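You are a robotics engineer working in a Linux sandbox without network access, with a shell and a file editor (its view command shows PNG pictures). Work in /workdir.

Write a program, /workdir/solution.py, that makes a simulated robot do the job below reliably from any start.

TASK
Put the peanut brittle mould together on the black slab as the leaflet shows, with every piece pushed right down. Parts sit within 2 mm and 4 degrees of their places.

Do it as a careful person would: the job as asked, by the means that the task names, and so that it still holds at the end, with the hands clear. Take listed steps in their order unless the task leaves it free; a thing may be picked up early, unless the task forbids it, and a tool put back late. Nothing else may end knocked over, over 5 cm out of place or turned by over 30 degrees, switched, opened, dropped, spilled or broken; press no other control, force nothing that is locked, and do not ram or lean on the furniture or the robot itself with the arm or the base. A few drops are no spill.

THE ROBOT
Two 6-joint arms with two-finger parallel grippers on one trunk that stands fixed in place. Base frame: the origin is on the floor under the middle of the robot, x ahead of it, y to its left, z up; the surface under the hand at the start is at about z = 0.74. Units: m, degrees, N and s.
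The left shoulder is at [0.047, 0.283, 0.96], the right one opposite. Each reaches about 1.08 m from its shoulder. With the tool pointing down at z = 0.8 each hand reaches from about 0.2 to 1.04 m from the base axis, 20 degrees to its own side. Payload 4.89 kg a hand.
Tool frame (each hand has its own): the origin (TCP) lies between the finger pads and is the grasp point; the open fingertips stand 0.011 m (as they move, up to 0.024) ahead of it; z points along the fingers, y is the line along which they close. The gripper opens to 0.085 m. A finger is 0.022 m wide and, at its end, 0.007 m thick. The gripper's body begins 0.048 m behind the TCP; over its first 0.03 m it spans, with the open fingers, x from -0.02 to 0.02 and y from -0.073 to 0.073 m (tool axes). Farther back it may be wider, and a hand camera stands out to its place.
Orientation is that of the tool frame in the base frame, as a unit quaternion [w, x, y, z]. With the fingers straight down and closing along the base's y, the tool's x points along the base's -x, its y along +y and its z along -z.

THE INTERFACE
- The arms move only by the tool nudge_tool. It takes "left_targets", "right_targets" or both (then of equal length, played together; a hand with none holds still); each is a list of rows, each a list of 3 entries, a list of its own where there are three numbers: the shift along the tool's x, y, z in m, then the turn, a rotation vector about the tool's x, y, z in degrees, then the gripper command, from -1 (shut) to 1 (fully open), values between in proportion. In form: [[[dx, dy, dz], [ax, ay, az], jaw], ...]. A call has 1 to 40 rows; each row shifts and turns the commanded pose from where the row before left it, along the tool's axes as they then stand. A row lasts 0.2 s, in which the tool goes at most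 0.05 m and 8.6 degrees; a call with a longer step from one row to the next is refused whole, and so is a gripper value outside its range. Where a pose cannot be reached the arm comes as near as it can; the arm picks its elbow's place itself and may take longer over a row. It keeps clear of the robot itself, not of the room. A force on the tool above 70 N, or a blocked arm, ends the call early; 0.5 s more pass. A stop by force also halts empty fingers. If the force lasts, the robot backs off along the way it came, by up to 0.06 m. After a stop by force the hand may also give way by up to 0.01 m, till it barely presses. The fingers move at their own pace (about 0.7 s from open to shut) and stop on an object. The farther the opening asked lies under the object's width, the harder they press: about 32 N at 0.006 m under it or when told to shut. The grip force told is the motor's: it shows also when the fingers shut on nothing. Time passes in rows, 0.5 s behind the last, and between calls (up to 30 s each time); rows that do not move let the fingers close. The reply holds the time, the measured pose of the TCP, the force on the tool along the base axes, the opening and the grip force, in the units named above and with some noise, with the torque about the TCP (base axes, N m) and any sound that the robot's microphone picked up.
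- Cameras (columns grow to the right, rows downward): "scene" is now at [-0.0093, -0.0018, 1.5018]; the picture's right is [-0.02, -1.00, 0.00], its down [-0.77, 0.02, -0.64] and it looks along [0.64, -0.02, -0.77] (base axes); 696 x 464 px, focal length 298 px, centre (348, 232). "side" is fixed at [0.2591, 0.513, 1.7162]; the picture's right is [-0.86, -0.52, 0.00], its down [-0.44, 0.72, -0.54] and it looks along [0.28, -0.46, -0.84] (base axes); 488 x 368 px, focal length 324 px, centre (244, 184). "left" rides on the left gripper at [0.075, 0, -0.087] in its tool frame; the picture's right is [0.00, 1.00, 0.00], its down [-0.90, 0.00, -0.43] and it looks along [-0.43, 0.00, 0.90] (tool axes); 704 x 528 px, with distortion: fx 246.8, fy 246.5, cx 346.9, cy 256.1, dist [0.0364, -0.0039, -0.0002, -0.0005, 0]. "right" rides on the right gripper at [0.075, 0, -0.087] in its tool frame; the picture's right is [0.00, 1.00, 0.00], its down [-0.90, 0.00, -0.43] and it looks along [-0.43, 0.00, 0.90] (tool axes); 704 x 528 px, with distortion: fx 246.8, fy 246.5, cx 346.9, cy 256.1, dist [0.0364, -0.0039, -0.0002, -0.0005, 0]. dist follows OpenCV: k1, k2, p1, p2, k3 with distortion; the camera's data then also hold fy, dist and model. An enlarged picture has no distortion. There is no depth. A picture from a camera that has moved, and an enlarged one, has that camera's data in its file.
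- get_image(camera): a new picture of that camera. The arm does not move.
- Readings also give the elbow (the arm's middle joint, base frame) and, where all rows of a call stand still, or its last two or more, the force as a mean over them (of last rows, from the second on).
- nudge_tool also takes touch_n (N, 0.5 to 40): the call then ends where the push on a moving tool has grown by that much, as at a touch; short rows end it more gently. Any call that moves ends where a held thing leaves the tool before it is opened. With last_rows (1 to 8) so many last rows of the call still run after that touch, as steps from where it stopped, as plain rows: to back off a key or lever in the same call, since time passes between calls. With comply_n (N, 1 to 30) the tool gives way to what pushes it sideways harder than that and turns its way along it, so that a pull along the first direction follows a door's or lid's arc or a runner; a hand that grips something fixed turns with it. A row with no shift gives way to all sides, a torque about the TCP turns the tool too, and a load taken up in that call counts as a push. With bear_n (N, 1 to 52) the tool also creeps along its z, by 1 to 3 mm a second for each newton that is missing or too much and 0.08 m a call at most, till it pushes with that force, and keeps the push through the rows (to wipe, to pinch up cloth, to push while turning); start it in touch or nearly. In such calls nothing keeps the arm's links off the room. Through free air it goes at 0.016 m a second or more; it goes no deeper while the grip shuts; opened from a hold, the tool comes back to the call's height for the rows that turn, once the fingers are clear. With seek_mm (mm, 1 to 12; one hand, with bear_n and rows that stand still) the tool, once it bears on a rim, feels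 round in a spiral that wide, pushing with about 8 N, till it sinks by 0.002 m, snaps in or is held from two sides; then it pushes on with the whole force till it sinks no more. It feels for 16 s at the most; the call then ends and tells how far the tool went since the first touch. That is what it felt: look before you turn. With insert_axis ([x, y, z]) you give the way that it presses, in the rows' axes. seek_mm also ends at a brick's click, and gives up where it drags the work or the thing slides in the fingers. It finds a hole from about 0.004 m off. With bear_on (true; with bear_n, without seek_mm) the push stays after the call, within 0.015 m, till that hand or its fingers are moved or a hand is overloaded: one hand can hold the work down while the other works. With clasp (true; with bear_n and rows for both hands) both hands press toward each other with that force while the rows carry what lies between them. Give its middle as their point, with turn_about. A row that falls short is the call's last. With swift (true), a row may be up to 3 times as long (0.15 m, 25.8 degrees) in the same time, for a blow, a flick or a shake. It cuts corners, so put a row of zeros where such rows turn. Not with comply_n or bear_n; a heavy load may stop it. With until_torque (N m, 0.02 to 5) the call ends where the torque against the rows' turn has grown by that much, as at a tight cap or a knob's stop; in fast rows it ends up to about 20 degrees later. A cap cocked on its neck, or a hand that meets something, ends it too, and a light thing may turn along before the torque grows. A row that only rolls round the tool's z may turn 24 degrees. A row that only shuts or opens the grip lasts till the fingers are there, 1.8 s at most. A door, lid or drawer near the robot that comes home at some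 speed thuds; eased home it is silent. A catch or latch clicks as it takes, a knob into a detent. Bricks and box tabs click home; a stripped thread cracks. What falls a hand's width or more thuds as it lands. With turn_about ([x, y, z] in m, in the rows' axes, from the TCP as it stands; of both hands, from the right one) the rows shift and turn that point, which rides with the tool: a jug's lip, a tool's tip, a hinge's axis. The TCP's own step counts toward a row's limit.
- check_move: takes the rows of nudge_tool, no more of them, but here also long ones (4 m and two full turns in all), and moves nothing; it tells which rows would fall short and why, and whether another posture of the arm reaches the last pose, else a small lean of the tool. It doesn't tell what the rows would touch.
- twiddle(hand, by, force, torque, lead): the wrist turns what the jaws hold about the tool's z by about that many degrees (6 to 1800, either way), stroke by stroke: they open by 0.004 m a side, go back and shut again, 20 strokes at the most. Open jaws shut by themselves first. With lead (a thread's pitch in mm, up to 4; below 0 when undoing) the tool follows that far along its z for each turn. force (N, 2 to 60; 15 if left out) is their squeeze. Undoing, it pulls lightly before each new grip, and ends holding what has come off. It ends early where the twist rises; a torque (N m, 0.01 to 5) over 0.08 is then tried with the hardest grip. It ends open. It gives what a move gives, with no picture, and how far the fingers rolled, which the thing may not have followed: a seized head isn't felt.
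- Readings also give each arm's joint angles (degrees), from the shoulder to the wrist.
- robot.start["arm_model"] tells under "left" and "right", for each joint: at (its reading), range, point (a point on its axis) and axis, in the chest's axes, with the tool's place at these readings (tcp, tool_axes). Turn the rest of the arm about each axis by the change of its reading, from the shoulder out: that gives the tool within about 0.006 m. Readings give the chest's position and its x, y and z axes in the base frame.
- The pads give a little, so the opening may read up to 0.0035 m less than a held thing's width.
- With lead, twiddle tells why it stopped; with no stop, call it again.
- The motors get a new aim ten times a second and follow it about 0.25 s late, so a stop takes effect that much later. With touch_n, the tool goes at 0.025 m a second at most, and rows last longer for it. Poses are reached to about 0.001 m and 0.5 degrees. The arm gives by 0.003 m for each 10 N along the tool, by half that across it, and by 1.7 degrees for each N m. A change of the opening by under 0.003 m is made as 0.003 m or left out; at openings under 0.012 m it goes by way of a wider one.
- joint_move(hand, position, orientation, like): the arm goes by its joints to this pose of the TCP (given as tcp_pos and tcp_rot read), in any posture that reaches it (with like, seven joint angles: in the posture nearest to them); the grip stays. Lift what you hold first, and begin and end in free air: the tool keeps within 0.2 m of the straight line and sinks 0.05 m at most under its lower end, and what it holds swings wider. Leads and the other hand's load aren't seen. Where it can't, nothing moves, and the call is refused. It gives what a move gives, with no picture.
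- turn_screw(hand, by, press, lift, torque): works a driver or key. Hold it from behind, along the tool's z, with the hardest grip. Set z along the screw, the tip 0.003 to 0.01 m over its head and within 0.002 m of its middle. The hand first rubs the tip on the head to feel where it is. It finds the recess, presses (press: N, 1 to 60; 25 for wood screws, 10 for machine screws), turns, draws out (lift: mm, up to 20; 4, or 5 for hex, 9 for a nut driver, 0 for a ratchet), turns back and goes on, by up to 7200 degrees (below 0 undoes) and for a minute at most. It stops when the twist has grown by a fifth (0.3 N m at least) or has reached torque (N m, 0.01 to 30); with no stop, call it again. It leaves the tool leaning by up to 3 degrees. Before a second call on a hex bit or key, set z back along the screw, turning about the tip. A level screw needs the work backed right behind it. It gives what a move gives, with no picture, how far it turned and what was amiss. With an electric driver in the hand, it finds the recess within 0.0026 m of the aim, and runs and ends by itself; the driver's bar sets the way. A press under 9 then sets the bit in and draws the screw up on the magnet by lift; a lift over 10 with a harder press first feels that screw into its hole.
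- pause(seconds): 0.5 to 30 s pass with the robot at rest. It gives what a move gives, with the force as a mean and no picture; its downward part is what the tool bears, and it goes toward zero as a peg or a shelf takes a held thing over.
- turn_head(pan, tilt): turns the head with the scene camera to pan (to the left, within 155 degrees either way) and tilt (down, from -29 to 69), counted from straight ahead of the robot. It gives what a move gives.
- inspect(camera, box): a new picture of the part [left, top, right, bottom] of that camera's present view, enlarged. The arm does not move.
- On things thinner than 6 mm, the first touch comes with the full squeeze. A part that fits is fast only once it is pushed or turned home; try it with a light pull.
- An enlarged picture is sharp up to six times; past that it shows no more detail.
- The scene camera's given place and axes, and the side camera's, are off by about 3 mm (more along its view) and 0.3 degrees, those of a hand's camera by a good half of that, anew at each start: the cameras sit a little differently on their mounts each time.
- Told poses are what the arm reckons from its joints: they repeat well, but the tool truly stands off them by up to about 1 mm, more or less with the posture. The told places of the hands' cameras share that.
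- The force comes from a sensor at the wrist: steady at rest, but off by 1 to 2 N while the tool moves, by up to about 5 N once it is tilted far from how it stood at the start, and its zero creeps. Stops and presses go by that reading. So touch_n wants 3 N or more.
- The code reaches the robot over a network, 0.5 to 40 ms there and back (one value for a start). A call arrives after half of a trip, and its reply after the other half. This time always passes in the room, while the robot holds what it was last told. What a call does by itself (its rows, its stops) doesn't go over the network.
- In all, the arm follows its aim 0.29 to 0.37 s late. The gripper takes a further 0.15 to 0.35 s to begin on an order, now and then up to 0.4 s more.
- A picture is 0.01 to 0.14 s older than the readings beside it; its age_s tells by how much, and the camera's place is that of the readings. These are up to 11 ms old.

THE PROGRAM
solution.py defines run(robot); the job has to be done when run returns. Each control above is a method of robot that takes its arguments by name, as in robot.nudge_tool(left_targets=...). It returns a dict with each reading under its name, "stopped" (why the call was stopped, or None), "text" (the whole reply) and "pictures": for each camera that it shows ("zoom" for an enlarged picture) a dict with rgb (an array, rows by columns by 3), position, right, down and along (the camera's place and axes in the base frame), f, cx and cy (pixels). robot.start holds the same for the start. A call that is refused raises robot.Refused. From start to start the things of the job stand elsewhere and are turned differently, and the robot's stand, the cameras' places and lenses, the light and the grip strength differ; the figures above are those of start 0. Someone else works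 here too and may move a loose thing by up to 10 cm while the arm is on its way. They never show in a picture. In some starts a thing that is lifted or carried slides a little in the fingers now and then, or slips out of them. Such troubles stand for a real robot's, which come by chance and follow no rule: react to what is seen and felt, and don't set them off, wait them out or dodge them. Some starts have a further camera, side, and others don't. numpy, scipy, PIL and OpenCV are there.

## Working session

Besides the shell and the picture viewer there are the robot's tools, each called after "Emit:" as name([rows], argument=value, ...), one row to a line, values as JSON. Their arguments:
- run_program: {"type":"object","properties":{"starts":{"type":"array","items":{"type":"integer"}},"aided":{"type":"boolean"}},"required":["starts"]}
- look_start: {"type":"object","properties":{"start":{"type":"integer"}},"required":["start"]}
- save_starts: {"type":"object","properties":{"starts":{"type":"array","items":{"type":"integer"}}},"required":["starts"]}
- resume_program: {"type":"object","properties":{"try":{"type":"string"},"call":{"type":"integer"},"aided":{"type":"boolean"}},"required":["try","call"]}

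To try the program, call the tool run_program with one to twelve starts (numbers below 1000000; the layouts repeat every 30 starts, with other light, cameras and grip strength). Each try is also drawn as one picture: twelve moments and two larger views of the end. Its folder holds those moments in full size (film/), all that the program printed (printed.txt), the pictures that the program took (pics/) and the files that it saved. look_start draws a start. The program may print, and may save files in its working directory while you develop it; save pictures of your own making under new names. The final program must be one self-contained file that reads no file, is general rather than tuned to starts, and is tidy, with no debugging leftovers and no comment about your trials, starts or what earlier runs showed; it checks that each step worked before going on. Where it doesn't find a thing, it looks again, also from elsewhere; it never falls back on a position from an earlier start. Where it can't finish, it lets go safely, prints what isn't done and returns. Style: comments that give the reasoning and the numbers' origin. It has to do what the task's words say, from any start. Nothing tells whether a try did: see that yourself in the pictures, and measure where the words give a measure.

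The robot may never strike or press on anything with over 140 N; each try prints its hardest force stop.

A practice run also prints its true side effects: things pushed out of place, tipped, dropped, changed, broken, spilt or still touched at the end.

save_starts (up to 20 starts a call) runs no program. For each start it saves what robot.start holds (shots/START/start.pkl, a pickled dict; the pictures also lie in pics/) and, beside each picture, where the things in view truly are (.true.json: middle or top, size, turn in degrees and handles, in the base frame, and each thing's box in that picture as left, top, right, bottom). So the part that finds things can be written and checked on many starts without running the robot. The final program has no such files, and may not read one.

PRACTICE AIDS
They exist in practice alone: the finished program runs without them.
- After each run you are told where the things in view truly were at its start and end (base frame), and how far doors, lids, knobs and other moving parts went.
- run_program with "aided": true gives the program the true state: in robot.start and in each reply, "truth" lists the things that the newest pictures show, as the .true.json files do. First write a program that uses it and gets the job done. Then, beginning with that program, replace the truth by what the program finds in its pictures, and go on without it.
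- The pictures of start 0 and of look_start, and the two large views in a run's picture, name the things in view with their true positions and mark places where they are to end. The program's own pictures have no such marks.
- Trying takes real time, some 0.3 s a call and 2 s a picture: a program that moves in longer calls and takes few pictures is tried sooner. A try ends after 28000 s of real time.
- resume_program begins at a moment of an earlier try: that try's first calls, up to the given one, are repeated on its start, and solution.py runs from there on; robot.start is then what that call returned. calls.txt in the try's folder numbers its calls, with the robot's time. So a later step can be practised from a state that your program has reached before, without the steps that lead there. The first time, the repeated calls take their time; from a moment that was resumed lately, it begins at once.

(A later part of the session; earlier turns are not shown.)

```bash
cd /workdir; sed -n 331,620p dev/src/g_job.py
```

```text
            aside = GIVE * force * (1, 1, 0)
            if 0.4 * abs(uneven) - force[2] < 2.3:  # free pieces read up to 1.9 N, blocked ones from 2.8
                return aside
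            # The way is chosen once, since friction spoils that reading after a step along the piece.
            if not steps and (count or abs(uneven) > -0.5 * force[2]):
                steps = [-np.sign(uneven) * step for step in SEARCH]
            along, width = steps.pop(0) if steps else 0, 3 if count else 2
            hand.play([hand.pose @ pose(aside + np.array([along, width * part, 0]) * MM) for part in SWAY], rest=4)
        return None

    def comes_free(self, hand, rim):
        """Raise a piece off its guides.  The fits grip from 3 mm on; if a rail comes along, go back."""
        low = hand.pose
        hand.shift(Z * (rim[2, 3] + 0.01 - low[2, 3]), step=3 * MM)  # the pins are twice as long
        if hand.feel(low[:3, :3] @ (0.01, 0.01, 0), 5):
            hand.move(low, step=3 * MM)
            return False
        return True

    def push_down(self, hand, down):
        """Push in one stroke; pushed slowly, a piece sticks at each end in turn and tips the rails."""
        # The 4 mm beyond the seat make some 13 N in the arm's give; at 18 N it would slide in the fingers.
        z, start = down[2, 3], pose((*down[:2, 3], hand.pose[2, 3]), hand.pose[:3, :3])
        hand.play([shifted(start, Z * (z - 4 * MM - start[2, 3]) * part) for part in (0.5, 1)], rest=1)
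        for width in (3, 5, 7) if hand.held.shape is LONG else (2, 3, 4):  # the arm yields more to its lever
            log('   pushed to', round((hand.pose[2, 3] - z) / MM, 1), hand.readings[hand.side + '_wrist_force'], true_held(self, hand))
            if hand.pose[2, 3] < z + 3 * MM:
                break
            # One end still stands on a rim.  Rows count from the commanded pose, so the push stays.
            eased = [hand.pose @ pose(np.array([0, width * part, -3]) * MM) for part in SWAY]
            hand.play(eased + [hand.pose], rest=2)

    def insert(self, hand, seat):
        """Feel the held piece into its guides, push it down and let go of it."""
        piece, down = hand.held, self.line_up(hand, seat)
        # First it is stood beside its guides.  That squares it in the fingers and tells its height.
        beside = down @ pose(seat.beside - seat.rim * Z)
        if hand.move(at_height(beside, hand.pose[2, 3]), step=5 * MM, touch_n=6):
            raise Trouble(f"the {piece.shape.name} hangs too low in the fingers", self.slab.centre)
        hand.move(shifted(beside, 8 * MM * Z), step=4 * MM, touch_n=6)
        landed = hand.feel(Z * (beside[2, 3] - 9 * MM - hand.pose[2, 3]), 9, MM)
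        log('   landed', ((inverse(down) @ hand.pose)[:3, 3] / MM).round(1), turn_of((inverse(down) @ hand.pose)[:3, :3]).round(2), true_held(self, hand))
        if landed:
            down = pose((*down[:2, 3], hand.pose[2, 3] - seat.rim), hand.pose[:3, :3])
            hand.shift(2 * MM * Z)
        # A long divider has two fits to find, one at a time: beside the walls' slots its notches are
        # felt onto the walls, then beside its notches its plain edge is felt into the slots.
        for offset in (seat.beside * Y, seat.beside * X) if piece.shape is LONG else (0 * X,):
            rim = down @ pose(offset - seat.rim * Z)
            if offset[0]:  # it is lifted for the way across, so as not to drag the walls along
                hand.shift(5 * MM * Z)
                if hand.move(shifted(rim, 2.5 * MM * Z), step=2 * MM, touch_n=6):
                    log('   a wall has come along')
                    break  # a wall sticks in its notch already
            aside = self.enter(hand, rim) if landed else None
            if aside is None and landed and self.comes_free(hand, rim):
                raise Trouble(f"the {piece.shape.name} does not go in", self.slab.centre)
            felt = (inverse(down) @ hand.pose)[:3, 3] * (1, 1, 0) + (0 if aside is None else aside)
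            down = down @ pose(felt * (offset == 0))
            if aside is None:
                break  # it has found its way in by itself, and sticks
        if piece.shape is LONG:
            hand.move(at_height(down, hand.pose[2, 3]), step=4 * MM, rest=2)
            log('   astride', ((inverse(down) @ hand.pose)[:3, 3] / MM).round(1), hand.readings[hand.side + '_wrist_force'], true_held(self, hand))
        self.push_down(hand, down)
        piece.T, hand.held = self.target(seat), None
        self.seated[seat] = piece
        hand.set_opening(hand.gap + 0.013)
        hand.shift(0.045 * Z)

    # ----------------------------------------------------------------------------- pressing down

    def poise(self, hand, seat, along, height):
        """Take the shut fingertips over a piece, square across it; returns the TCP's z on its top."""
        place = self.slab.T @ seat.T
        tip = apply(place, (along, 0, HEIGHT / 2 + fingertip(0)))
        yaw = wrap(heading(place[:3, 1]) + 45 * hand.outward, 180) - 45 * hand.outward  # camera not inward
        hand.opening = 0
        self.travel(hand, *(pose(tip + height * Z, pointing(yaw + more)) for more in (0, 180, 90, -90)), rest=3)
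        if hand.gap > 1.5 * MM:
            hand.set_opening(0)
        return tip[2]

    def press(self, hand, seat, along=0.0, start=0.035):
        """Touch a piece lightly, then press it, till that no longer moves it.

        Returns how far it stands above its place at the first and at the last light touch.
        """
        top = self.poise(hand, seat, along, start)

        def sink(force, step):
            hand.feel(Z * (top - 6 * MM - force * 0.3 * MM - hand.pose[2, 3]), force, step)
            return hand.pose[2, 3] - top

        heights = []
        for force in (25, 40, 40):
            heights.append(sink(4, MM))
            pressed = sink(force, 1.5 * MM)
            log('   pressed', SEATS.index(seat), round(heights[-1] / MM, 1), round(pressed / MM, 1))
            hand.shift(max(heights[-1] - pressed, 0.012) * Z)
            if max(heights[-1] - pressed, pressed) < FLUSH:
                break
        return heights[0], heights[-1]

    def press_home(self, hand, seat):
        """Press on the middle, and if that is not enough near both ends; True if it is right down."""
        _, proud = self.press(hand, seat)
        if PROUD < proud < HEIGHT - 4 * MM:  # any higher, and it is not in its guides
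            reach = seat.shape.half[0] - 0.032  # clear of the pieces that cross it
            proud = np.mean([self.press(hand, seat, along)[1] for along in (reach, -reach)])
        return abs(proud) < PROUD

    def hold_flat(self, hand, seat):
        """Bear on a piece, on the near end of a long one; the push stays till the hand is moved."""
        place, along = (self.slab.T @ seat.T)[:3, :3], {RAIL: 0.12, LONG: WALL_X}.get(seat.shape, 0)
        top = self.poise(hand, seat, along * hand.outward * np.sign(place[1, 0]), 0.012)
        # Straight down, but for 3 N outward, against the way that a rail tips.
        wanted = hand.load[0] + place @ (0, 3, 0) @ hand.pose[:3, :3]
        if not hand.feel(-0.02 * Z, 5, MM) or abs(hand.pose[2, 3] - top) > 6 * MM:
            raise Trouble(f"the {seat.shape.name} is not where it should be", self.slab.centre)
        log('   hold', SEATS.index(seat), hand.side, end=' ') or setattr(self, 'before', hand.pose)
        aside = np.zeros(3)
        for _ in range(3):  # a push makes the arm bend sideways too
            hand.play([hand.pose @ pose(aside)], rest=5, bear_n=45, bear_on=True)
            aside = GIVE * (hand.load[0] - wanted) * (1, 1, 0)
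            if np.linalg.norm(aside) < MM:
                break
        log('sank', round((self.before - hand.pose)[2, 3] / MM, 1), (hand.load[0] - wanted).round(1), _)

    def level(self, seats):
        """Press pieces down while the other hand holds first one rail flat, then the other.

        A piece sticks in a rail's groove, so pushing it down can leave that rail tipped on its
        pins, by up to 4 degrees.  With the rail held flat the piece's middle then stands 5 mm high.
        """
        for hand in self.inmost_first():
            self.travel(hand, pose((*self.slab.centre[:2] + (-0.02, 0.14 * hand.outward), TABLE_Z + 0.11), DOWN))
        own = {hand: [seat for seat in seats if self.hand_for(apply(self.slab.T, seat.T[:3, 3]) - MM * Y) is hand]
               for hand in self.hands}
        turns, calm = [(hand, rail) for hand in self.hands if own[hand] for rail in SEATS[:2]], 0
        for hand, rail in turns * 4:
            self.hold_flat(self.other(hand), rail)
            firsts, lasts = np.transpose([self.press(hand, seat, start=0.014) for seat in own[hand]])
            self.other(hand).shift(RELEASE * Z)
            # Whatever has moved may have upset the rest, so all other turns have to follow it in peace.
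            calm = 0 if max(lasts) > PROUD else 1 if max(firsts - lasts) > FLUSH else calm + 1
            if calm == len(turns):
                return
        raise Trouble("the pieces do not stay down", self.slab.centre)

    # --------------------------------------------------------------------------------- the whole

    def prepare(self):
        self.spot_slab()
        for hand in self.hands:
            hand.calibrate()
        self.find_room(self.find_slab(self.left))
        self.find_slab(self.right)
        for side, shapes in ((-1, (WALL, SHORT)), (1, (RAIL, LONG))):
            place = self.slab.centre + (0.02, 0.36 * side, 0)
            self.last_seen.update(dict.fromkeys(shapes, place))
            self.survey(place, (0.2, 0.23))
        self.prepared = True

    def install(self, seat):
        hand = next((hand for hand in self.hands if hand.held), None) or self.pick(seat)
        if hand is None:
            return
        while not ready_for_seat(hand.held.shape, hand.grip):
            hand = self.hand_over(hand)
        if hand.held.shape is not seat.shape or not self.reaches(hand, seat):
            self.put_away(hand)  # an earlier piece has come out again, or it is for the other hand
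            return
        self.park(self.other(hand))
        self.insert(hand, seat)
        if not self.press_home(hand, seat):
            del self.seated[seat]
            raise Trouble(f"the {seat.shape.name} is not right down", self.slab.centre)
        if seat.shape is WALL or not self.next_seat():
            self.level([other for other in self.seated if other.bearer is RAIL])
            self.park(self.other(hand))
        view = self.view(hand, self.slab.centre + (-0.02, 0, 0.27), self.slab.centre + 0.02 * Z, (0.11, 0.16))
        if self.check_mould([view]):
            raise Trouble("the mould is not as it should be", self.slab.centre)

    def put_away(self, hand):
        self.set_down(hand)
        self.loose.append(hand.held)
        hand.held = None
        self.back_off(hand)

    def back_off(self, hand):
        if hand.pose[2, 3] < TABLE_Z + 0.2:
            hand.set_opening(min(max(hand.gap + 0.012 * (hand.opening == 0), hand.opening), FULL_GAP))
            hand.move(hand.pose @ pose(-0.07 * Z))

    def mend_mould(self):
        """Look at the mould from three sides; what looks off is pressed, and given up if it feels off."""
        hand = self.hand_for(self.slab.centre)
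        self.find_slab(hand)
        views = self.survey(self.slab.centre, (0.15, 0.19))
        for seat in self.check_mould(views):
            self.seated[seat].T = self.slab.T @ seat.T
            if not self.press_home(hand, seat):
                del self.seated[seat]
                self.last_seen[seat.shape] = self.slab.centre
        for seat, piece in itertools.product(SEATS, list(self.loose)):
            if seat not in self.seated and piece.shape is seat.shape and np.less(self.misfit(piece, seat), (3.5 * MM, 0.022)).all():
                if self.press_home(hand, seat):
                    self.loose.remove(piece)
                    self.seated[seat], piece.T = piece, self.slab.T @ seat.T

    def recover(self, where):
        """Get the hands clear, and look again at the place of a trouble."""
        for hand in sorted(self.hands, key=lambda hand: bool(hand.held)):
            if hand.held:
                self.lift(hand)
            else:
                self.back_off(hand)
        for hand in self.inmost_first():
            self.park(hand)
        holder = next((hand for hand in self.hands if hand.held), None)
        if holder:
            piece = holder.held
            piece.setbacks += 1
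            if piece.setbacks > 2 or not (where is None or ready_for_seat(piece.shape, holder.grip)):
                self.put_away(holder)  # it may sit in the fingers other than thought, so it is found anew
                self.loose.remove(piece)
                self.last_seen[piece.shape], holder = piece.centre, None
            elif where is not None:
                self.set_down(holder)
                self.lift(holder)
        if where is None:
            return
        if np.linalg.norm((where - self.slab.centre)[:2]) < 0.1:
            self.mend_mould()
        elif not holder:
            self.survey(where)

    def next_seat(self):
        return next((seat for seat in SEATS if seat not in self.seated), None)

    def assemble(self):
        """Work through the seats; a trouble is met by a new look and a new try, twenty times in a row."""
        trouble, tries, most = None, 0, 0
        while tries < 20:
            try:
                if not self.prepared:
                    self.prepare()
                elif trouble:
                    self.recover(getattr(trouble, "where", None))
                trouble = None
                if self.next_seat():
                    self.install(self.next_seat())
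                if len(self.seated) > most:
                    tries, most = -1, len(self.seated)
                if not self.next_seat():
                    self.mend_mould()
                if not self.next_seat():
                    return None
            except (Trouble, self.robot.Refused) as caught:
                log('TROUBLE', caught)
                trouble = caught
                if getattr(trouble, "where", None) is not None and self.prepared and self.next_seat():
                    self.last_seen[self.next_seat().shape] = trouble.where
            tries += 1
        return trouble or Trouble("a piece does not stay in its seat")

    def withdraw(self):
        """Lay down what is still held and take the hands away."""
        for hand in sorted(self.hands, key=lambda hand: bool(hand.held)):
            try:
                if hand.held:
                    self.lift(hand)
                    self.put_away(hand)
                else:
                    self.back_off(hand)
                if self.slab:
                    self.park(hand)
            except (Trouble, self.robot.Refused) as trouble:
                print(f"The {hand.side} hand could not withdraw: {trouble}")


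def run(robot):
    job = Job(robot)
    trouble = job.assemble()
    job.withdraw()
    if trouble:
        print(f"Not done, since {trouble}.  Not in the mould:",
              ", ".join(seat.shape.name for seat in SEATS if seat not in job.seated) or "nothing")
```

```bash
cd /workdir; cat dev/src/e_arm.py dev/src/e_grasp.py
```

```text
# ----------------------------------------------------------------------------------------- arms

class Chain:
    """An arm's kinematics, to know beforehand which poses and which ways round it can manage."""

    def __init__(self, model, chest):
        used = [i for i, axis in enumerate(model["axis"]) if np.any(axis)]
        self.used = used
        self.y_limit = np.inf  # for the joints' middles, where a wall stands beside the arm
        self.at = np.array(model["at"])[used]
        self.low, self.high = np.array(model["range"])[used].T
        self.points = apply(chest, np.array(model["point"])[used])
        self.axes = unit(np.array(model["axis"])[used]) @ chest[:3, :3].T
        self.tool = chest @ pose(model["tcp"], turn(turn_of(np.array(model["tool_axes"]).T)))

    def forward(self, q):
        """Tool pose, and a point on and the direction of each joint's axis."""
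        T, points, axes = np.eye(4), [], []
        for point, axis, angle in zip(self.points, self.axes, q - self.at):
            points.append(apply(T, point))
            axes.append(T[:3, :3] @ axis)
            R = turn(axis * angle)
            T = T @ pose(point - R @ point, R)
        return T @ self.tool, np.array(points), np.array(axes)

    def solve(self, goal, q):
        """Joint angles for a pose close to that of q, and the room that they leave.

        That is the least of the degrees to a joint's stop and of half the millimetres to y_limit.
        """
        for _ in range(12):
            T, points, axes = self.forward(q)
            error = np.r_[goal[:3, 3] - T[:3, 3], np.radians(turn_of(goal[:3, :3] @ T[:3, :3].T))]
            if np.abs(error).max() < 1e-3:
                return q, min(*(q - self.low), *(self.high - q), *(self.y_limit - points[2:, 1]) / (2 * MM))
            J = np.vstack([np.cross(axes, T[:3, 3] - points).T, axes.T])
            q = q + np.degrees(np.linalg.solve(J.T @ J + 1e-5 * np.eye(6), J.T @ error)).clip(-20, 20)
        return q, -np.inf


def between(A, B, spin, step, step_angle):
    """Poses from A to B on a straight line that starts and ends gently; the yaw changes by spin."""
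    a, b = A[:3, :3], B[:3, :3]
    lean_a, lean_b = (turn_of(swing(-Z, R[:, 2])) for R in (a, b))
    rows = max(gap_between(A, B)[0] / step, np.hypot(spin, np.linalg.norm(lean_b - lean_a)) / step_angle)
    weights = np.ones(int(rows) + 1)
    if rows > 2:
        weights = np.r_[0.3, 0.7, weights[1:], 0.7, 0.3]
    return [pose(A[:3, 3] + t * (B[:3, 3] - A[:3, 3]),
                 turn(lean_a + t * (lean_b - lean_a)) @ turn(Z * (yaw_of(a) + t * spin)) @ DOWN)
            for t in np.cumsum(weights) / weights.sum()]


CAMERA_BOX = box((0.06, 0, -0.11), (0.035, 0.025, 0.025))
FULL_GAP = 0.085


class Hand:
    """One arm with its gripper and camera.  `readings` is shared between the two hands."""

    def __init__(self, robot, side, readings):
        self.robot, self.side, self.readings = robot, side, readings
        self.outward = 1 if side == "left" else -1
        chest = pose(readings["chest position"], np.array(readings["chest axes"]).T)
        self.chain = Chain(readings["arm_model"][side], chest)
        self.opening = FULL_GAP       # as commanded
        self.lens = readings["pictures"][side]
        self.told_mount = inverse(self.pose) @ camera_pose(self.lens)
        self.correction = np.eye(4)   # from the camera's told pose to its true one
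        self.cast = 1.0               # the camera's colour cast
        self.held, self.grip = None, None  # the piece in the fingers and its pose in the tool frame

    @property
    def pose(self):
        w, x, y, z = self.readings[self.side + "_tcp_rot"]
        return pose(self.readings[self.side + "_tcp_pos"], Rotation.from_quat((x, y, z, w)).as_matrix())

    @property
    def joints(self):
        return np.array(self.readings[self.side + "_joint angles"])[self.chain.used]

    @property
    def gap(self):
        return self.readings[self.side + "_finger_gap"]

    @property
    def load(self):
        """Force and torque in the tool frame, after a call that ended in still rows."""
        return np.array([self.readings[self.side + key] for key in ("_mean force", "_torque")]) @ self.pose[:3, :3]

    @property
    def mount(self):
        return self.told_mount @ self.correction

    def boxes(self):
        """Gripper, camera and held piece in the tool frame."""
        load = placed(self.grip, self.held.shape.boxes) if self.held else []
        return gripper_boxes(max(self.gap, self.opening)) + [CAMERA_BOX] + load

    def plan(self, goals, step=0.04, start=None, spare=4):
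        """Row poses through the goals and the joint angles at the end; None if the arm can't do it.

        A way keeps `spare` room to the arm's limits, or what it has now, for the small moves at its end.
        """
        A, q = start or (self.pose, self.joints)
        poses, spare = [], min(spare, self.chain.solve(A, q)[1] - 0.5)
        for B in goals:
            short = wrap(yaw_of(B[:3, :3]) - yaw_of(A[:3, :3]))
            for spin in (short, short - np.copysign(360, short)):  # the wrist has stops at 175
                leg, end = between(A, B, spin, step, 8.0), q
                for T in leg:
                    end, room = self.chain.solve(T, end)
                    if room <= spare:
                        break
                else:
                    break
            else:
                return None
            poses += leg
            A, q = B, end
        return poses, q

    def note(self, reply):
        """Take in a reply; a piece that has left the fingers is trouble."""
        self.readings.update(reply)
        if self.held:
            self.held.T = self.pose @ self.grip
            # A held 3 mm divider reads 2.9 mm.
            if self.gap < 0.4 * width_between_pads(self.held.shape, self.grip) or "left the tool" in (reply["stopped"] or ""):
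                piece, self.held = self.held, None
                raise Trouble(f"a {piece.shape.name} slipped out of the fingers", piece.centre)
        return reply["stopped"]

    def play(self, poses, rest=0, **options):
        """Run the rows that lead through the poses, then `rest` still rows.  Returns why it stopped."""
        jaw = float(np.clip(2 * self.opening / FULL_GAP - 1, -1, 1))
        steps = [inverse(A) @ B for A, B in zip([self.pose] + poses, poses)] + [np.eye(4)] * rest
        rows = [[S[:3, 3].tolist(), turn_of(S[:3, :3]).tolist(), jaw] for S in steps]
        for first in range(0, len(rows), 40):
            stopped = self.note(self.robot.nudge_tool(**{self.side + "_targets": rows[first:first + 40]}, **options))
            if stopped:
                return stopped
        return None

    def move(self, goal, step=0.02, rest=0, **options):
        way = self.plan([goal], step, spare=0)
        if way is None:
            raise Trouble(f"the {self.side} arm cannot reach {goal[:3, 3].round(3)}")
        return self.play(way[0], rest, **options)

    def shift(self, by, **options):
        return self.move(shifted(self.pose, by), **options)

    def feel(self, by, force, step=2 * MM):
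        """Go on until something pushes back; the arm's lag adds some 5 N for each mm of a row."""
        rows = int(np.linalg.norm(by) / step) + 1
        way = [shifted(self.pose, by * (k + 1) / rows) for k in range(rows)]
        stopped = self.play(way, touch_n=force)
        if not stopped and gap_between(way[-1], self.pose)[0] > 2 * MM:
            # It still presses.  Rows count from the commanded pose, so bring that back to the hand.
            self.play([self.pose @ inverse(way[-1]) @ self.pose])
        return stopped

    def set_opening(self, opening):
        self.opening = opening
        self.play([], rest=1)

    def aimed(self, eye, target):
        """The tool pose that puts the camera at `eye`, with the target well clear of the fingers."""
        R = pointing(0, target - eye) @ turn(Y * 9)
        return pose(eye - R @ self.mount[:3, 3], R)

    def picture(self, points=None):
        """An enlarged picture that takes in the points, or the camera's whole view."""
        size = np.array(self.lens["rgb"].shape[1::-1])
        corners = np.array([(0, 0), size])
        if points is not None:
            local = apply(inverse(self.pose @ self.mount), points)
            corners = local[:, :2] / local[:, 2:].clip(0.01) * self.lens["f"] + (self.lens["cx"], self.lens["cy"])
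        low = corners.min(0).clip(0, size - 100)
        high = corners.max(0).clip(low + 100, size)
        return self.robot.inspect(camera=self.side, box=[int(v) for v in (*low, *high)])["pictures"]["zoom"]

    def look(self, points=None, hidden_by=()):
        hidden_by = [*hidden_by, *placed(self.pose, gripper_boxes(self.gap))]
        return View(self.picture(points), self.correction, hidden_by, self.cast)

    def calibrate(self):
        """The camera sits some 2 mm off its told place; the open pads in its picture show how."""
        pads = Body(PADS, self.pose)
        view = View(self.picture(envelope(pads, 0.008).corners))
        self.correction, = fit([(pads, FIXED)], [view], reach=6 * MM, cameras=[(view, (2, 2, 3, 0.05, 0.05, 0.15))])
        log('camera', self.side, (self.correction[:3, 3] / MM).round(1), np.round(support(pads, [view]), 2))
        if min(support(pads, [view])) < 0.45:
            raise Trouble(f"the {self.side} camera does not show the fingers")


# --------------------------------------------------------------------------------------- grasps
# A hold is the tool's pose in a piece's frame, a grip the piece's pose in the tool's frame.

DEEP = 19.5 * MM   # fingertips this far down the piece still stay 8 mm above the slab
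GROUND = 3 * MM    # fingertips planned this close over a piece's lowest edge feel their way down
APART = 45 * MM    # two grippers on one piece: their links are 39 mm wide
# How far from its middle a piece may be held on its way into the mould.  A short divider's
# fingers must pass between the long ones, which leave them 8 mm to either side.
OFF_MIDDLE = {RAIL: 62 * MM, WALL: 22 * MM, LONG: 47 * MM, SHORT: 5 * MM}

Grasp = collections.namedtuple("Grasp", "cost hold opening grounded")


def width_between_pads(shape, grip):
    return 2 * shape.half[np.abs(grip[1, :3]).argmax()]


def hold_on(shape, face, along, camera_side, depth):
    """The hold that comes down on a face, with the fingertips `depth` beyond it."""
    x, z = camera_side * X, -face
    y = np.cross(z, x)
    back = np.abs(face) @ shape.half - depth + fingertip(2 * np.abs(y) @ shape.half)
    return pose(along * X + back * face, np.column_stack([x, y, z]))


def face_held(grip):
    """The face of the piece that looks toward the hand."""
    axis = 1 + np.abs(grip[2, 1:3]).argmax()
    return -np.sign(grip[2, axis]) * np.eye(3)[axis]


def is_top(shape, face):
    return face[2] > 0.5 or (shape is RAIL and face[2] < -0.5)  # a rail is the same either way up


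def ready_for_seat(shape, grip):
    """Held square by its top, near its middle, and with the fingertips some mm short of its foot."""
    along, _, height = np.abs(inverse(grip)[:3, 3])
    return is_top(shape, face_held(grip)) and along < OFF_MIDDLE[shape] and height > 15 * MM and abs(grip[2, 0]) < 0.15


def askew(shape, hold):
    """Whether the pads may fail to turn the piece square: thin edges at over 8 degrees, wood at over 16."""
    return np.abs(hold[:3, 1]).max() < (0.96 if shape.wooden else 0.99)


def squared(grip, axis):
    """The grip once the pads have shut across an axis of the piece: they centre it and turn it square."""
    pinch = grip[:3, 3] - grip[:3, 0] * grip[0, 3] / grip[0, 0]  # where its axis passes the pads
    R = swing(grip[:3, axis] * np.sign(grip[1, axis]), Y)
    return pose(pinch * (1, 0, 1), R) @ pose(-pinch) @ grip


def grounded_hold(piece, along, camera_side):
    """The cost and the hold that go straight down to the ground round a lying piece, however it is tilted."""
    shape, up = piece.shape, unit(piece.T[2, :3] * (0, 1, 1))
    hold = hold_on(shape, up, along, camera_side, 2 * np.abs(up) @ shape.half - GROUND)
    cost = 1 + 6 * askew(shape, hold)
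    if shape.wooden:
        return cost, hold
    # Level fingertips ride up over a 3 mm edge, but their corners bite.  So the wrist leans outward;
    # the corners should miss the slots, and bear only 0.06 N m of the weight's lever.
    out = -camera_side if along < 0 else camera_side
    corner = np.array([out * 11 * MM, 0, fingertip(HEIGHT)])
    hold = hold @ pose(corner - out * 7 * MM * X, turn(-out * 20 * Y)) @ pose(-corner)
    return cost + 3 * any(abs(along - x) < 7 * MM for x in shape.notches) + abs(along) * shape.half[0] / 0.0018, hold


def grasps(piece, hand, racked):
    """All the ways to take a piece from above, the cheapest first."""
    shape, R = piece.shape, piece.T[:3, :3]
    reach = int((shape.half[0] - 0.012) / MM)
    places = [s * MM for s in (0, 10, 20, 27, 35, 46, 56, 72, 90, 110) if s <= reach]
    slacks, options = (16 * MM, 10 * MM, 6 * MM), []  # a thin edge is caught best by a short stroke
    for face, along, camera_side in itertools.product((Y, -Y, Z, -Z), {*places, *(-s for s in places)}, (1, -1)):
        if (R @ face)[2] < 0.6:
            continue
        yaw = abs(yaw_of(R @ hold_on(shape, face, 0, camera_side, 0)[:3, :3]))
        best = 27 * MM * camera_side * (shape is LONG)  # there the camera still sees its end
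        cost = 3 * (1 - (R @ face)[2]) + (yaw / 180) ** 3 + abs(along - best) / 0.06
        if is_top(shape, face):
            cost += 8 * (abs(along) > OFF_MIDDLE[shape] - MM)  # two handovers to mend that
        elif abs(face[1]):
            cost += 4 + max(APART - abs(along), 0) / 0.02 + 8 * (APART - abs(along) > OFF_MIDDLE[shape] - MM)
            # With its top toward the other hand the wrist needn't go to its stop for the handover.
            cost += 0.9 * (shape is not RAIL and camera_side * face[1] * hand.outward < 0)
        else:
            cost += 8
        width, pivot = 2 * shape.half[2 if face[1] else 1], pose(along * X)
        # Wood is turned square by the pads, so the hand may lean; a rack would jam, and come along.
        leans = (0, -5, 5, -10, 10, -15, 15) if shape.wooden and not racked else (0,)
        depths = (DEEP, 15 * MM) + (8 * MM, 5 * MM) * int(abs(face[1]))
        holds = [((DEEP - depth) / 0.02 + (lean / 9) ** 2,
                  pivot @ pose(R=turn(X * lean)) @ inverse(pivot) @ hold_on(shape, face, along, camera_side, depth), False)
                 for depth in depths for lean in leans]
        if face[1] and (R @ face)[2] > 0.71:
            holds.append((*grounded_hold(piece, along, camera_side), True))
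        options += [Grasp(cost + extra + 0.006 / slack, hold, width + slack, grounded)
                    for extra, hold, grounded in holds for slack in slacks[grounded and not shape.wooden:]]
    return sorted(options, key=lambda grasp: grasp.cost)
```

```bash
cd /workdir; cat dev/src/b_shapes.py dev/src/c_vision.py
```

```text
# --------------------------------------------------------------------------------------- shapes
# Sizes were measured in enlarged pictures of the parts.  In a piece's own frame x runs along it,
# y through its thickness and z up, as it stands in the mould.

TABLE_Z = 0.740
HEIGHT = 28 * MM                  # of every piece
PIN_X, PIN_Y, PIN_HEIGHT = 127 * MM, 73 * MM, 20 * MM
WALL_X, LONG_Y = 108.5 * MM, 21 * MM
SHORT_XS = 35 * MM * np.arange(-2, 3)
NARROW, WIDE = 4.2 * MM, 11.2 * MM  # slots: 0.6 mm of play to each side of a 3 or 10 mm piece


def box(centre, half, R=np.eye(3)):
    return pose(centre, R), np.array(half, float)


TABLE = box((0.6, 0, TABLE_Z - 0.1), (2, 2, 0.1))


class Shape:
    """A solid as boxes (for hiding and for collisions) and as points on its edges (for fitting).

    Each edge point has the edge's direction and the normals of the two faces that meet there.
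    """

    def __init__(self, name, half, wooden=False, rounding=0.0):
        self.name, self.half, self.wooden, self.rounding = name, np.array(half) * MM, wooden, rounding
        self.boxes, self.notches = [], []
        self.edges = np.zeros((0, 4, 3))

    def add_edge(self, a, b, normal_a, normal_b):
        length = np.linalg.norm(b - a)
        # Short edges alone fix a piece lengthwise, so they get more points; corners are blurred.
        count = int(np.ceil(length / ((4 if length > 20 * MM else 1.5) * MM)))
        rim = min(0.3, (0.8 * MM + 1.5 * self.rounding) / length)
        rows = [[a + t * (b - a), unit(b - a), normal_a, normal_b] for t in np.linspace(rim, 1 - rim, count)]
        self.edges = np.concatenate([self.edges, rows])

    def add_circle(self, centre, radius, face, wall_sign):
        for angle in range(0, 360, 20):
            out = turn(Z * angle)[:, 0]
            row = [centre + radius * out, np.cross(Z, out), face, wall_sign * out]
            self.edges = np.concatenate([self.edges, [row]])

    def extrude(self, across, depth=0.0, upper=(), lower=()):
        """Build the solid from its outline in x and `across`, with (x, width) notches in two sides."""
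        v, w = np.eye(3)[across], np.eye(3)[3 - across]
        hx, hv, hw = self.half[0], self.half[across], self.half[3 - across]
        outline, self.notches = [], [x for x, _ in (*upper, *lower)]
        for side, notches in ((-1, lower), (1, upper)):  # anticlockwise
            outline.append((side * hx, side * hv))
            for x, width in sorted(notches, reverse=side > 0):
                first, last, floor = x + side * width / 2, x - side * width / 2, side * (hv - depth)
                outline += [(first, side * hv), (first, floor), (last, floor), (last, side * hv)]
            outline.append((-side * hx, side * hv))
        corners = np.array([x * X + y * v for x, y in outline])
        runs = unit(np.roll(corners, -1, axis=0) - corners)
        normals = np.outer(runs @ v, X) - np.outer(runs @ X, v)
        for i, a in enumerate(corners):
            b = corners[(i + 1) % len(corners)]
            for side in (-1, 1):
                self.add_edge(a + side * hw * w, b + side * hw * w, normals[i], side * w)
            if runs[i - 1] @ normals[i] > 0:  # inner corners hardly show
                self.add_edge(a - hw * w, a + hw * w, normals[i - 1], normals[i])
        cuts = np.unique(corners[:, 0])
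        for first, last in zip(cuts, cuts[1:]):
            mid = (first + last) / 2
            top, foot = (hv - depth * any(abs(mid - x) < width / 2 for x, width in notches)
                         for notches in (upper, lower))
            self.boxes.append(box(mid * X + (top - foot) / 2 * v,
                                  (last - first) / 2 * X + (top + foot) / 2 * v + hw * w))
        return self

    def add_racks(self, xs, y, thickness):
        """The four small blocks that hold a piece upright on a board, at each of the xs (all in mm)."""
        for x, a, b in itertools.product(xs, (-1, 1), (-1, 1)):
            self.boxes.append(box(np.array([x + a * (thickness / 2 + 3), b * y, 10.5]) * MM, np.array([2.5, 5, 5.5]) * MM))


def make_shapes():
    for_short = [(x, NARROW) for x in SHORT_XS]
    for_long = [(y, NARROW) for y in (-LONG_Y, LONG_Y)]
    for_walls = [(x, WIDE) for x in (-WALL_X, WALL_X)]
    rail = Shape("rail", (138, 10, 14), wooden=True).extrude(1, 6 * MM, upper=for_short + for_walls)
    wall = Shape("end wall", (68.4, 5, 14), wooden=True).extrude(2, HEIGHT / 2, upper=for_long)
    long = Shape("long divider", (121, 1.5, 14)).extrude(2, HEIGHT / 2, upper=for_short, lower=for_walls)
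    short = Shape("short divider", (68.4, 1.5, 14)).extrude(2, HEIGHT / 2, lower=for_long)
    slab = Shape("slab", (150, 100, 9), rounding=1.5 * MM).extrude(1)
    for a, b in itertools.product((-1, 1), repeat=2):
        rail.add_circle(a * PIN_X * X + b * HEIGHT / 2 * Z, 4.6 * MM, b * Z, -1)
    rail_board = Shape("rail board", (100, 150, 5), rounding=1.5 * MM).extrude(1)
    divider_board = Shape("divider board", (140, 85, 5), rounding=1.5 * MM).extrude(1)
    rail_board.add_racks((30, 74), 88, 3)
    divider_board.add_racks(range(-120, 37, 39), 52, 3)
    divider_board.add_racks((77, 119), 52, 10)
    return rail, wall, long, short, slab, rail_board, divider_board


RAIL, WALL, LONG, SHORT, SLAB, RAIL_BOARD, DIVIDER_BOARD = make_shapes()
PINS = [box((a * PIN_X, b * PIN_Y, SLAB.half[2] + PIN_HEIGHT / 2), (3.5 * MM, 3.5 * MM, PIN_HEIGHT / 2))
        for a, b in itertools.product((-1, 1), repeat=2)]
CORNERS = np.array(list(itertools.product((-1, 1), repeat=3)))


class Body:
    """A shape at a pose in the base frame."""

    def __init__(self, shape, T):
        self.shape, self.T, self.merit, self.setbacks = shape, T, 0, 0

    @property
    def centre(self):
        return self.T[:3, 3]

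    @property
    def corners(self):
        return apply(self.T, CORNERS * self.shape.half)

    def boxes(self):
        return placed(self.T, self.shape.boxes)


def envelope(body, margin):
    """A plain block round a body, to keep a fit away from that body's edges."""
    shape = Shape("envelope", (body.shape.half + margin) / MM)
    shape.boxes = [box((0, 0, 0), shape.half)]
    return Body(shape, body.T)


def fingertip(gap):
    """How far the fingertips stand ahead of the TCP: they swing on links 57.5 mm long."""
    return np.sqrt(0.0575 ** 2 - (gap / 2 - 0.0057) ** 2) - 0.033


def gripper_boxes(gap):
    """The gripper in its tool frame: the two pads first, then the links and the body."""
    tip, y = fingertip(gap), gap / 2

    def link(side, a, b, half_width, half_thickness):
        a, b = np.array([0, side * a[0], a[1]]), np.array([0, side * b[0], b[1]])
        run = unit(b - a)
        return box((a + b) / 2, (half_width, half_thickness, np.linalg.norm(b - a) / 2 + half_thickness / 2),
                   np.column_stack([X, np.cross(run, X), run]))

    knuckle = (y + 0.0255, tip - 0.051)
    elbow = (0.0555 + 0.08 * gap, -0.0635 - 0.28 * gap)
    boxes = [box((0, side * (y + 0.0035), tip - 0.019), (0.011, 0.0035, 0.019)) for side in (-1, 1)]
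    for side in (-1, 1):
        # A finger's back slopes out by 0.45 mm for each mm from its tip.
        boxes += [link(side, (y + 0.0045, tip - 0.003), (y + 0.026, tip - 0.051), 0.011, 0.003),
                  link(side, (y + 0.007, tip - 0.022), (y + 0.009, tip - 0.045), 0.009, 0.006),
                  link(side, (y + 0.009, tip - 0.042), knuckle, 0.0135, 0.007),
                  link(side, knuckle, elbow, 0.0135, 0.007),
                  link(side, (y + 0.0075, tip - 0.0445), (0.0132, -0.0775), 0.0195, 0.006),
                  link(side, elbow, (0.03, -0.0835), 0.0135, 0.007)]
    return boxes + [box((0, 0, -0.08), (0.03, 0.04, 0.017)), box((0, 0, -0.16), (0.038, 0.04, 0.07))]


def make_pads():
    """The sharp edges of the fully open pads that the hand's camera sees, in the tool frame."""
    pads = Shape("pads", (11, 50, 26))
    for side in (-1, 1):
        for ends in (((-11, 42.8, -24), (-11, 42.8, 5)), ((11, 43.9, -24), (11, 43.9, 4)),
                     ((11, 49.35, -24), (11, 49.35, -3)), ((-5, 42.8, 11.3), (5, 42.8, 11.3)),
                     ((-10, 42.8, -26), (10, 42.8, -26))):
            pads.add_edge(*(np.array(ends) * (MM, side * MM, MM)), -side * Y, -side * Y)
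    return pads


PADS = make_pads()


def placed(T, boxes):
    return [(T @ frame, half) for frame, half in boxes]


def clearance(these, those, enough=0.03):
    """The least gap between two sets of boxes, by separating axes; `enough` where it is wider."""
    (A, a), (B, b) = ([np.array(column) for column in zip(*boxes)] for boxes in (these, those))
    between = B[None, :, :3, 3] - A[:, None, :3, 3]
    outside = (np.abs(np.einsum("ijk,jkl->ijl", between, B[:, :3, :3])) - b).max(-1)
    i, j = np.nonzero(outside - np.linalg.norm(a, axis=1)[:, None] < enough)
    if not len(i):
        return enough
    U, V = A[i, :3, :3].transpose(0, 2, 1), B[j, :3, :3].transpose(0, 2, 1)
    axes = np.concatenate([U, V, unit(np.cross(U[:, :, None], V[:, None]).reshape(-1, 9, 3) + 1e-9)], axis=1)
    span = sum((np.abs(axes @ W.transpose(0, 2, 1)) * half[:, None]).sum(-1) for W, half in ((U, a[i]), (V, b[j])))
    return min(enough, (np.abs((axes * between[i, j, None]).sum(-1)) - span).max(1).min())


# --------------------------------------------------------------------------------------- vision

def camera_pose(picture):
    left, _, right = np.linalg.svd(np.column_stack([picture[k] for k in ("right", "down", "along")]))
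    return pose(picture["position"], left @ right)


class View:
    """A picture without distortion, with its camera's pose and its edge pixels."""

    def __init__(self, picture, correction=np.eye(4), hidden_by=(), cast=1.0):
        self.T = camera_pose(picture) @ correction
        self.f, self.middle = picture["f"], np.array([picture["cx"], picture["cy"]]) - 0.5
        rgb = (np.asarray(picture["rgb"]) / cast).astype(np.float32)
        self.size = np.array(rgb.shape[1::-1])
        self.rgb = cv2.GaussianBlur(rgb, (0, 0), 1.0)
        self.free = np.zeros(rgb.shape[:2], np.uint8)
        self.free[3:-3, 3:-3] = 1
        for T, half in hidden_by:
            uv, depth = self.project(apply(T, CORNERS * (half + MM)))
            if (depth > 0.01).sum() > 2:
                cv2.fillConvexPoly(self.free, cv2.convexHull(uv[depth > 0.01].round().astype(np.int32)), 0)
        self.find_edge_pixels()

    @property
    def eye(self):
        return self.T[:3, 3]

    def project(self, points):
        local = (points - self.eye) @ self.T[:3, :3]
        return self.middle + self.f * local[..., :2] / np.maximum(local[..., 2:], 1e-3), local[..., 2]

    def rays(self, uv):
        return unit(np.concatenate([(uv - self.middle) / self.f, np.ones_like(uv[..., :1])], -1)) @ self.T[:3, :3].T

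    def at(self, image, uv):
        column, row = np.moveaxis(np.clip(np.rint(uv), 0, self.size - 1).astype(np.intp), -1, 0)
        return image[row, column]

    def find_edge_pixels(self):
        # Logarithms make an edge's strength independent of the light; hue counts more than
        # brightness since wood on wood differs mostly in hue and shadows mostly in brightness.
        r, g, b = cv2.split(np.log(self.rgb + 20))
        self.tint = cv2.GaussianBlur(np.dstack([r - g, g - b]), (0, 0), 0.7)
        channels = (r + g + b) / 3, 1.2 * self.tint[..., 0], 0.7 * self.tint[..., 1]
        gx, gy = (np.array([cv2.Scharr(c, -1, i, 1 - i) / 32 for c in channels]) for i in (1, 0))
        xx, xy, yy = (gx * gx).sum(0), (gx * gy).sum(0), (gy * gy).sum(0)
        angle = np.arctan2(2 * xy, xx - yy) / 2
        slope = np.sqrt((xx + yy + np.hypot(xx - yy, 2 * xy)) / 2)
        nx, ny = np.cos(angle), np.sin(angle)
        v, u = np.indices(slope.shape, np.float32)
        ahead, behind = (cv2.remap(slope, u + s * nx, v + s * ny, cv2.INTER_LINEAR) for s in (1, -1))
        floor = max(2.5 * np.median(slope), 0.008)  # most pixels hold nothing but grain
        ridge = (slope > floor) & (slope >= ahead) & (slope > behind) & (self.free > 0)
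        ridge[0, 0] = True
        offset = (ahead - behind)[ridge] / (2 * (2 * slope - ahead - behind)[ridge] + 1e-9)
        self.edge_normal = np.column_stack([nx[ridge], ny[ridge]])
        self.edge_at = np.column_stack([u[ridge], v[ridge]]) + self.edge_normal * offset[:, None]
        self.edge_strength = slope[ridge] ** 2 / (slope[ridge] ** 2 + 0.032 ** 2)  # wood grain: 0.015
        _, labels = cv2.distanceTransformWithLabels((~ridge).astype(np.uint8), cv2.DIST_L2, 5,
                                                    labelType=cv2.DIST_LABEL_PIXEL)
        self.nearest_edge = labels - 1

    def locate(self, points, directions):
        """Pixel, picture normal and pixels per metre of edge points."""
        uv, depth = self.project(points)
        run = self.project(points + directions * MM)[0] - uv
        return uv, unit(run[..., ::-1] * (1, -1) + 1e-9), self.f / np.maximum(depth, 1e-3)

    def edge_near(self, uv, normal):
        """The nearest edge pixel: its offset along the normal, and how well it suits that edge."""
        index = self.at(self.nearest_edge, uv)
        to = self.edge_at[index] - uv
        offset = (to * normal).sum(-1)
        aside = (to * to).sum(-1) - offset ** 2
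        agreement = (self.edge_normal[index] * normal).sum(-1) ** 2
        return offset, self.edge_strength[index] * agreement ** 6 * (aside < 2.5)

    def response(self, uv, normal, slack):
        """From 0 to 1: whether the picture has an edge here, within `slack` pixels."""
        offset, suits = self.edge_near(uv, normal)
        return suits * np.exp(-0.5 * (offset / slack) ** 2)

    def overhead(self, z, centre, half, cell):
        """The level plane at z seen from above: colours, where they are valid, and the places."""
        axes = [np.arange(c - h, c + h, cell) for c, h in zip(centre, half)]
        places = np.stack(np.broadcast_arrays(axes[0][None], axes[1][:, None], z), -1)
        uv = self.project(places)[0].astype(np.float32)
        return cv2.remap(self.rgb, uv, None, cv2.INTER_LINEAR), self.at(self.free, uv) > 0, places


def hidden(points, eye, bodies):
    """Which points have a body between them and the eye."""
    result = np.zeros(len(points), bool)
    for body in (body for body in bodies if body.shape.boxes):
        start, ends = apply(inverse(body.T), eye), apply(inverse(body.T), points)
        centres, halves = (np.array(v) for v in zip(*[(T[:3, 3], half) for T, half in body.shape.boxes]))
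        low, high = centres - halves, centres + halves
        # Shrunk a little, so that a body doesn't hide the edges that it merely touches.
        inset = 0.2 * MM + body.shape.rounding
        low[:, 1:] += inset
        high[:, 1:] -= inset
        low[:, 0] += inset
        high[:, 0] -= inset

        def crosses(low, high, ends):
            a, b = ((side[:, None] - start) / (ends - start + 1e-12) for side in (low, high))
            enter, leave = np.minimum(a, b).max(-1), np.maximum(a, b).min(-1)
            return ((enter < leave) & (enter < 1) & (leave > 0)).any(0)

        near = np.flatnonzero(crosses(low.min(0)[None], high.max(0)[None], ends))
        result[near] |= crosses(low, high, ends[near])
    return result


def visible_edges(body, view, others=(), anywhere=False):
    """The body's edge points that the view should show, in its own frame, and their directions."""
    point, direction, a, b = np.moveaxis(body.shape.edges, 1, 0)
    sight = unit(apply(inverse(body.T), view.eye) - point)
    facing_a, facing_b = (sight * a).sum(1) > 0, (sight * b).sum(1) > 0
    keep = (facing_a | facing_b) & (np.abs((sight * direction).sum(1)) < 0.9)
    if body.shape.rounding:  # a rounded edge is sharp only in outline, where the ray grazes it
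        keep &= facing_a != facing_b
        out = unit(np.cross(sight, direction))
        out *= np.sign((out * (a + b)).sum(1))[:, None]
        point = point + body.shape.rounding * (out - a - b)
    world = apply(body.T, point)
    keep &= anywhere | (view.at(view.free, view.project(world)[0]) > 0)
    keep[keep] = ~hidden(world[keep], view.eye, [body, *(o for o in others if o is not body)])
    return point[keep], direction[keep]


# How far things may be off in a fit: mm along, then degrees about, their own axes.
FIXED = (0.001,) * 6
ON_TABLE = (10, 10, 0.01, 0.001, 0.001, 3)
GUESSED = (3, 2, 2, 6, 1.5, 1.5)
SURVEYED = (3, 2, 2, 0.5, 1, 1.5)
SEATED = (0.7, 0.7, 0.01, 0.01, 0.01, 0.3)  # heights are felt far better than they are seen
UNMOVED = (0.1, 0.1, 0.001, 0.001, 0.001, 0.05)
ARM_ERROR = (1, 1, 1, 0.12, 0.12, 0.12)


def fit(bodies, views, others=(), reach=3 * MM, cameras=()):
    """Move bodies (and cameras) till their edges lie on the pictures' edges.

    bodies are (body, sigma) pairs and cameras (view, sigma) pairs, with sigmas as above.
    Each model point is drawn to all edge pixels within reach, ever more to the nearest.
    Returns the correction found for each camera.
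    """
    movers, sigmas = zip(*bodies, *cameras)
    sigma = np.concatenate([np.r_[np.array(s[:3]) * MM, np.radians(s[3:])] for s in sigmas])
    first = [thing.T for thing in movers]
    state = np.zeros(len(sigma))
    scene = [*others, *(body for body, _ in bodies if body not in others)]
    widths = np.geomspace(reach / 2, 0.1 * MM, 7)
    for stage, width in enumerate(widths):
        if stage % 3 == 0:
            seen = [(i, view, *visible_edges(body, view, scene))
                    for i, (body, _) in enumerate(bodies) for view in views]
        terms = []
        for i, view, point, direction in seen:
            if not len(point):
                continue
            T = bodies[i][0].T
            world = apply(T, point)
            uv, normal, scale = view.locate(world, direction @ T[:3, :3].T)
            blur = np.hypot(width * scale, 0.6)
            steps = 1.5 * np.arange(-int(blur.max() * 1.7) - 1, int(blur.max() * 1.7) + 2)
            offset, suits = view.edge_near(uv[:, None] + steps[:, None] * normal[:, None], normal[:, None])
            # How the pixel moves along the normal as the point moves: `pull`, in the base frame.
            pull = np.column_stack([normal, -((uv - view.middle) * normal).sum(1) / view.f])
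            pull = scale[:, None] * pull @ view.T[:3, :3].T
            J = np.zeros((len(point), len(sigma)))
            blocks = [(i, T, 1)] + [(k, view.T, -1) for k, thing in enumerate(movers) if thing is view]
            for k, frame, sign in blocks:
                J[:, 6 * k:6 * k + 3] = sign * pull @ frame[:3, :3]
                J[:, 6 * k + 3:6 * k + 6] = sign * np.cross(world - frame[:3, 3], pull) @ frame[:3, :3]
            terms.append((J, offset + steps, suits * (np.abs(offset) <= 0.75), blur, 0.4 * MM * scale + 0.4))
        step = np.zeros(len(sigma))
        for _ in range(5):
            H, g = np.diag(sigma ** -2.0), -state / sigma ** 2
            for J, offset, suits, blur, noise in terms:
                share = suits * np.exp(-0.5 * ((offset - (J @ step)[:, None]) / blur[:, None]) ** 2)
                share /= (share.sum(1, keepdims=True) + 0.15) * noise[:, None] ** 2
                H += J.T @ (J * share.sum(1)[:, None])
                g += J.T @ (share * offset).sum(1)
            step = np.linalg.solve(H, g)
        state += step
        changes = [pose(s[:3], turn(np.degrees(s[3:]))) for s in state.reshape(-1, 6)]
        for thing, T, change in zip(movers, first, changes):
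            thing.T = T @ change
    return changes[len(bodies):]


def edge_responses(body, views, others=()):
    """How well each visible edge point is met, and whether its edge runs across the body."""
    responses, across = [np.zeros(0)], [np.zeros(0, bool)]
    for view in views:
        point, direction = visible_edges(body, view, others)
        uv, normal, scale = view.locate(apply(body.T, point), direction @ body.T[:3, :3].T)
        responses.append(view.response(uv, normal, np.hypot(0.35 * MM * scale, 0.7)))
        across.append(np.abs(direction[:, 0]) < 0.9)
    return np.concatenate(responses), np.concatenate(across)


def support(body, views, others=()):
    """The mean edge response along the body and across it."""
    response, across = edge_responses(body, views, others)
    return tuple(response[part].sum() / (part.sum() + 3) for part in (~across, across))


def blackness(rgb, valid):
    """Much darker than the table, which fills most of the picture, and not brown."""
    r, g, _ = np.moveaxis(np.log((rgb + 5) / np.median(rgb[valid] + 5, axis=0)), -1, 0)
    return np.clip((-g - 0.25) / 0.25, 0, 1) * np.clip((0.3 - (r - g)) / 0.1, 0, 1)


def yellowness(rgb, valid):
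    """Pale wood has far less blue than green, unlike table, slab and paper."""
    tint = np.log((rgb[..., 1] + 5) / (rgb[..., 2] + 5))
    return np.clip((tint - np.median(tint[valid]) - 0.08) / 0.15, 0, 1)


def find_plate(view, shape, likeness, centre, half):
    """Find the slab or a board as the rectangle that is alike inside and unlike around it."""
    cell = 4 * MM
    rgb, valid, places = view.overhead(TABLE_Z + 2 * shape.half[2], centre, half, cell)
    image = np.where(valid, likeness(rgb, valid), 0.3).astype(np.float32)
    grid = np.moveaxis(np.mgrid[-52:53, -52:53][::-1] * cell, 0, -1)
    best = (0, None)
    for yaw in range(-180, 0, 3):
        outside = (np.abs(grid @ turn(Z * yaw)[:2, :2]) - shape.half[:2]).max(-1)
        inner, rim, ring = outside < 0, (outside < 0) & (outside > -0.02), (outside > 0) & (outside < 0.02)
        kernel = (inner / inner.sum() + rim / rim.sum()) / 2 - ring / ring.sum()
        score = cv2.filter2D(image, -1, kernel.astype(np.float32), borderType=cv2.BORDER_CONSTANT)
        if score.max() > best[0]:
            spot = places[np.unravel_index(score.argmax(), score.shape)]
            best = (score.max(), Body(shape, pose(spot - shape.half[2] * Z, turn(Z * yaw))))
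    return best[1] if best[0] > 0.4 else None


def free_table(view, start, axis, length, half_width):
    """The x or y at which the green table top ends, going from `start` along that base axis."""
    cell, window = 2 * MM, 40
    way = np.eye(2)[axis]
    rgb, valid, places = view.overhead(TABLE_Z, start[:2] + way * length / 2,
                                       way * length / 2 + way[::-1] * half_width, cell)
    green, valid, places = (np.moveaxis(a, 1 - axis, 0) for a in (np.log(rgb + 5) @ (-0.7, 1, -0.3), valid, places))
    rows = np.flatnonzero(valid.sum(1) > 10)
    profile = np.array([np.median(green[row, valid[row]]) for row in rows])
    # The long windows pass over a piece that lies across the way, the short ones place the step.
    drops = [np.median(profile[max(i - window, 0):i]) - np.median(profile[i:i + window])
             + profile[i - 5:i].mean() - profile[i:i + 5].mean() for i in range(8, len(rows) - 15)]
    return places[rows[8 + np.argmax(drops)], 0, axis] if drops and max(drops) > 0.05 else None
```

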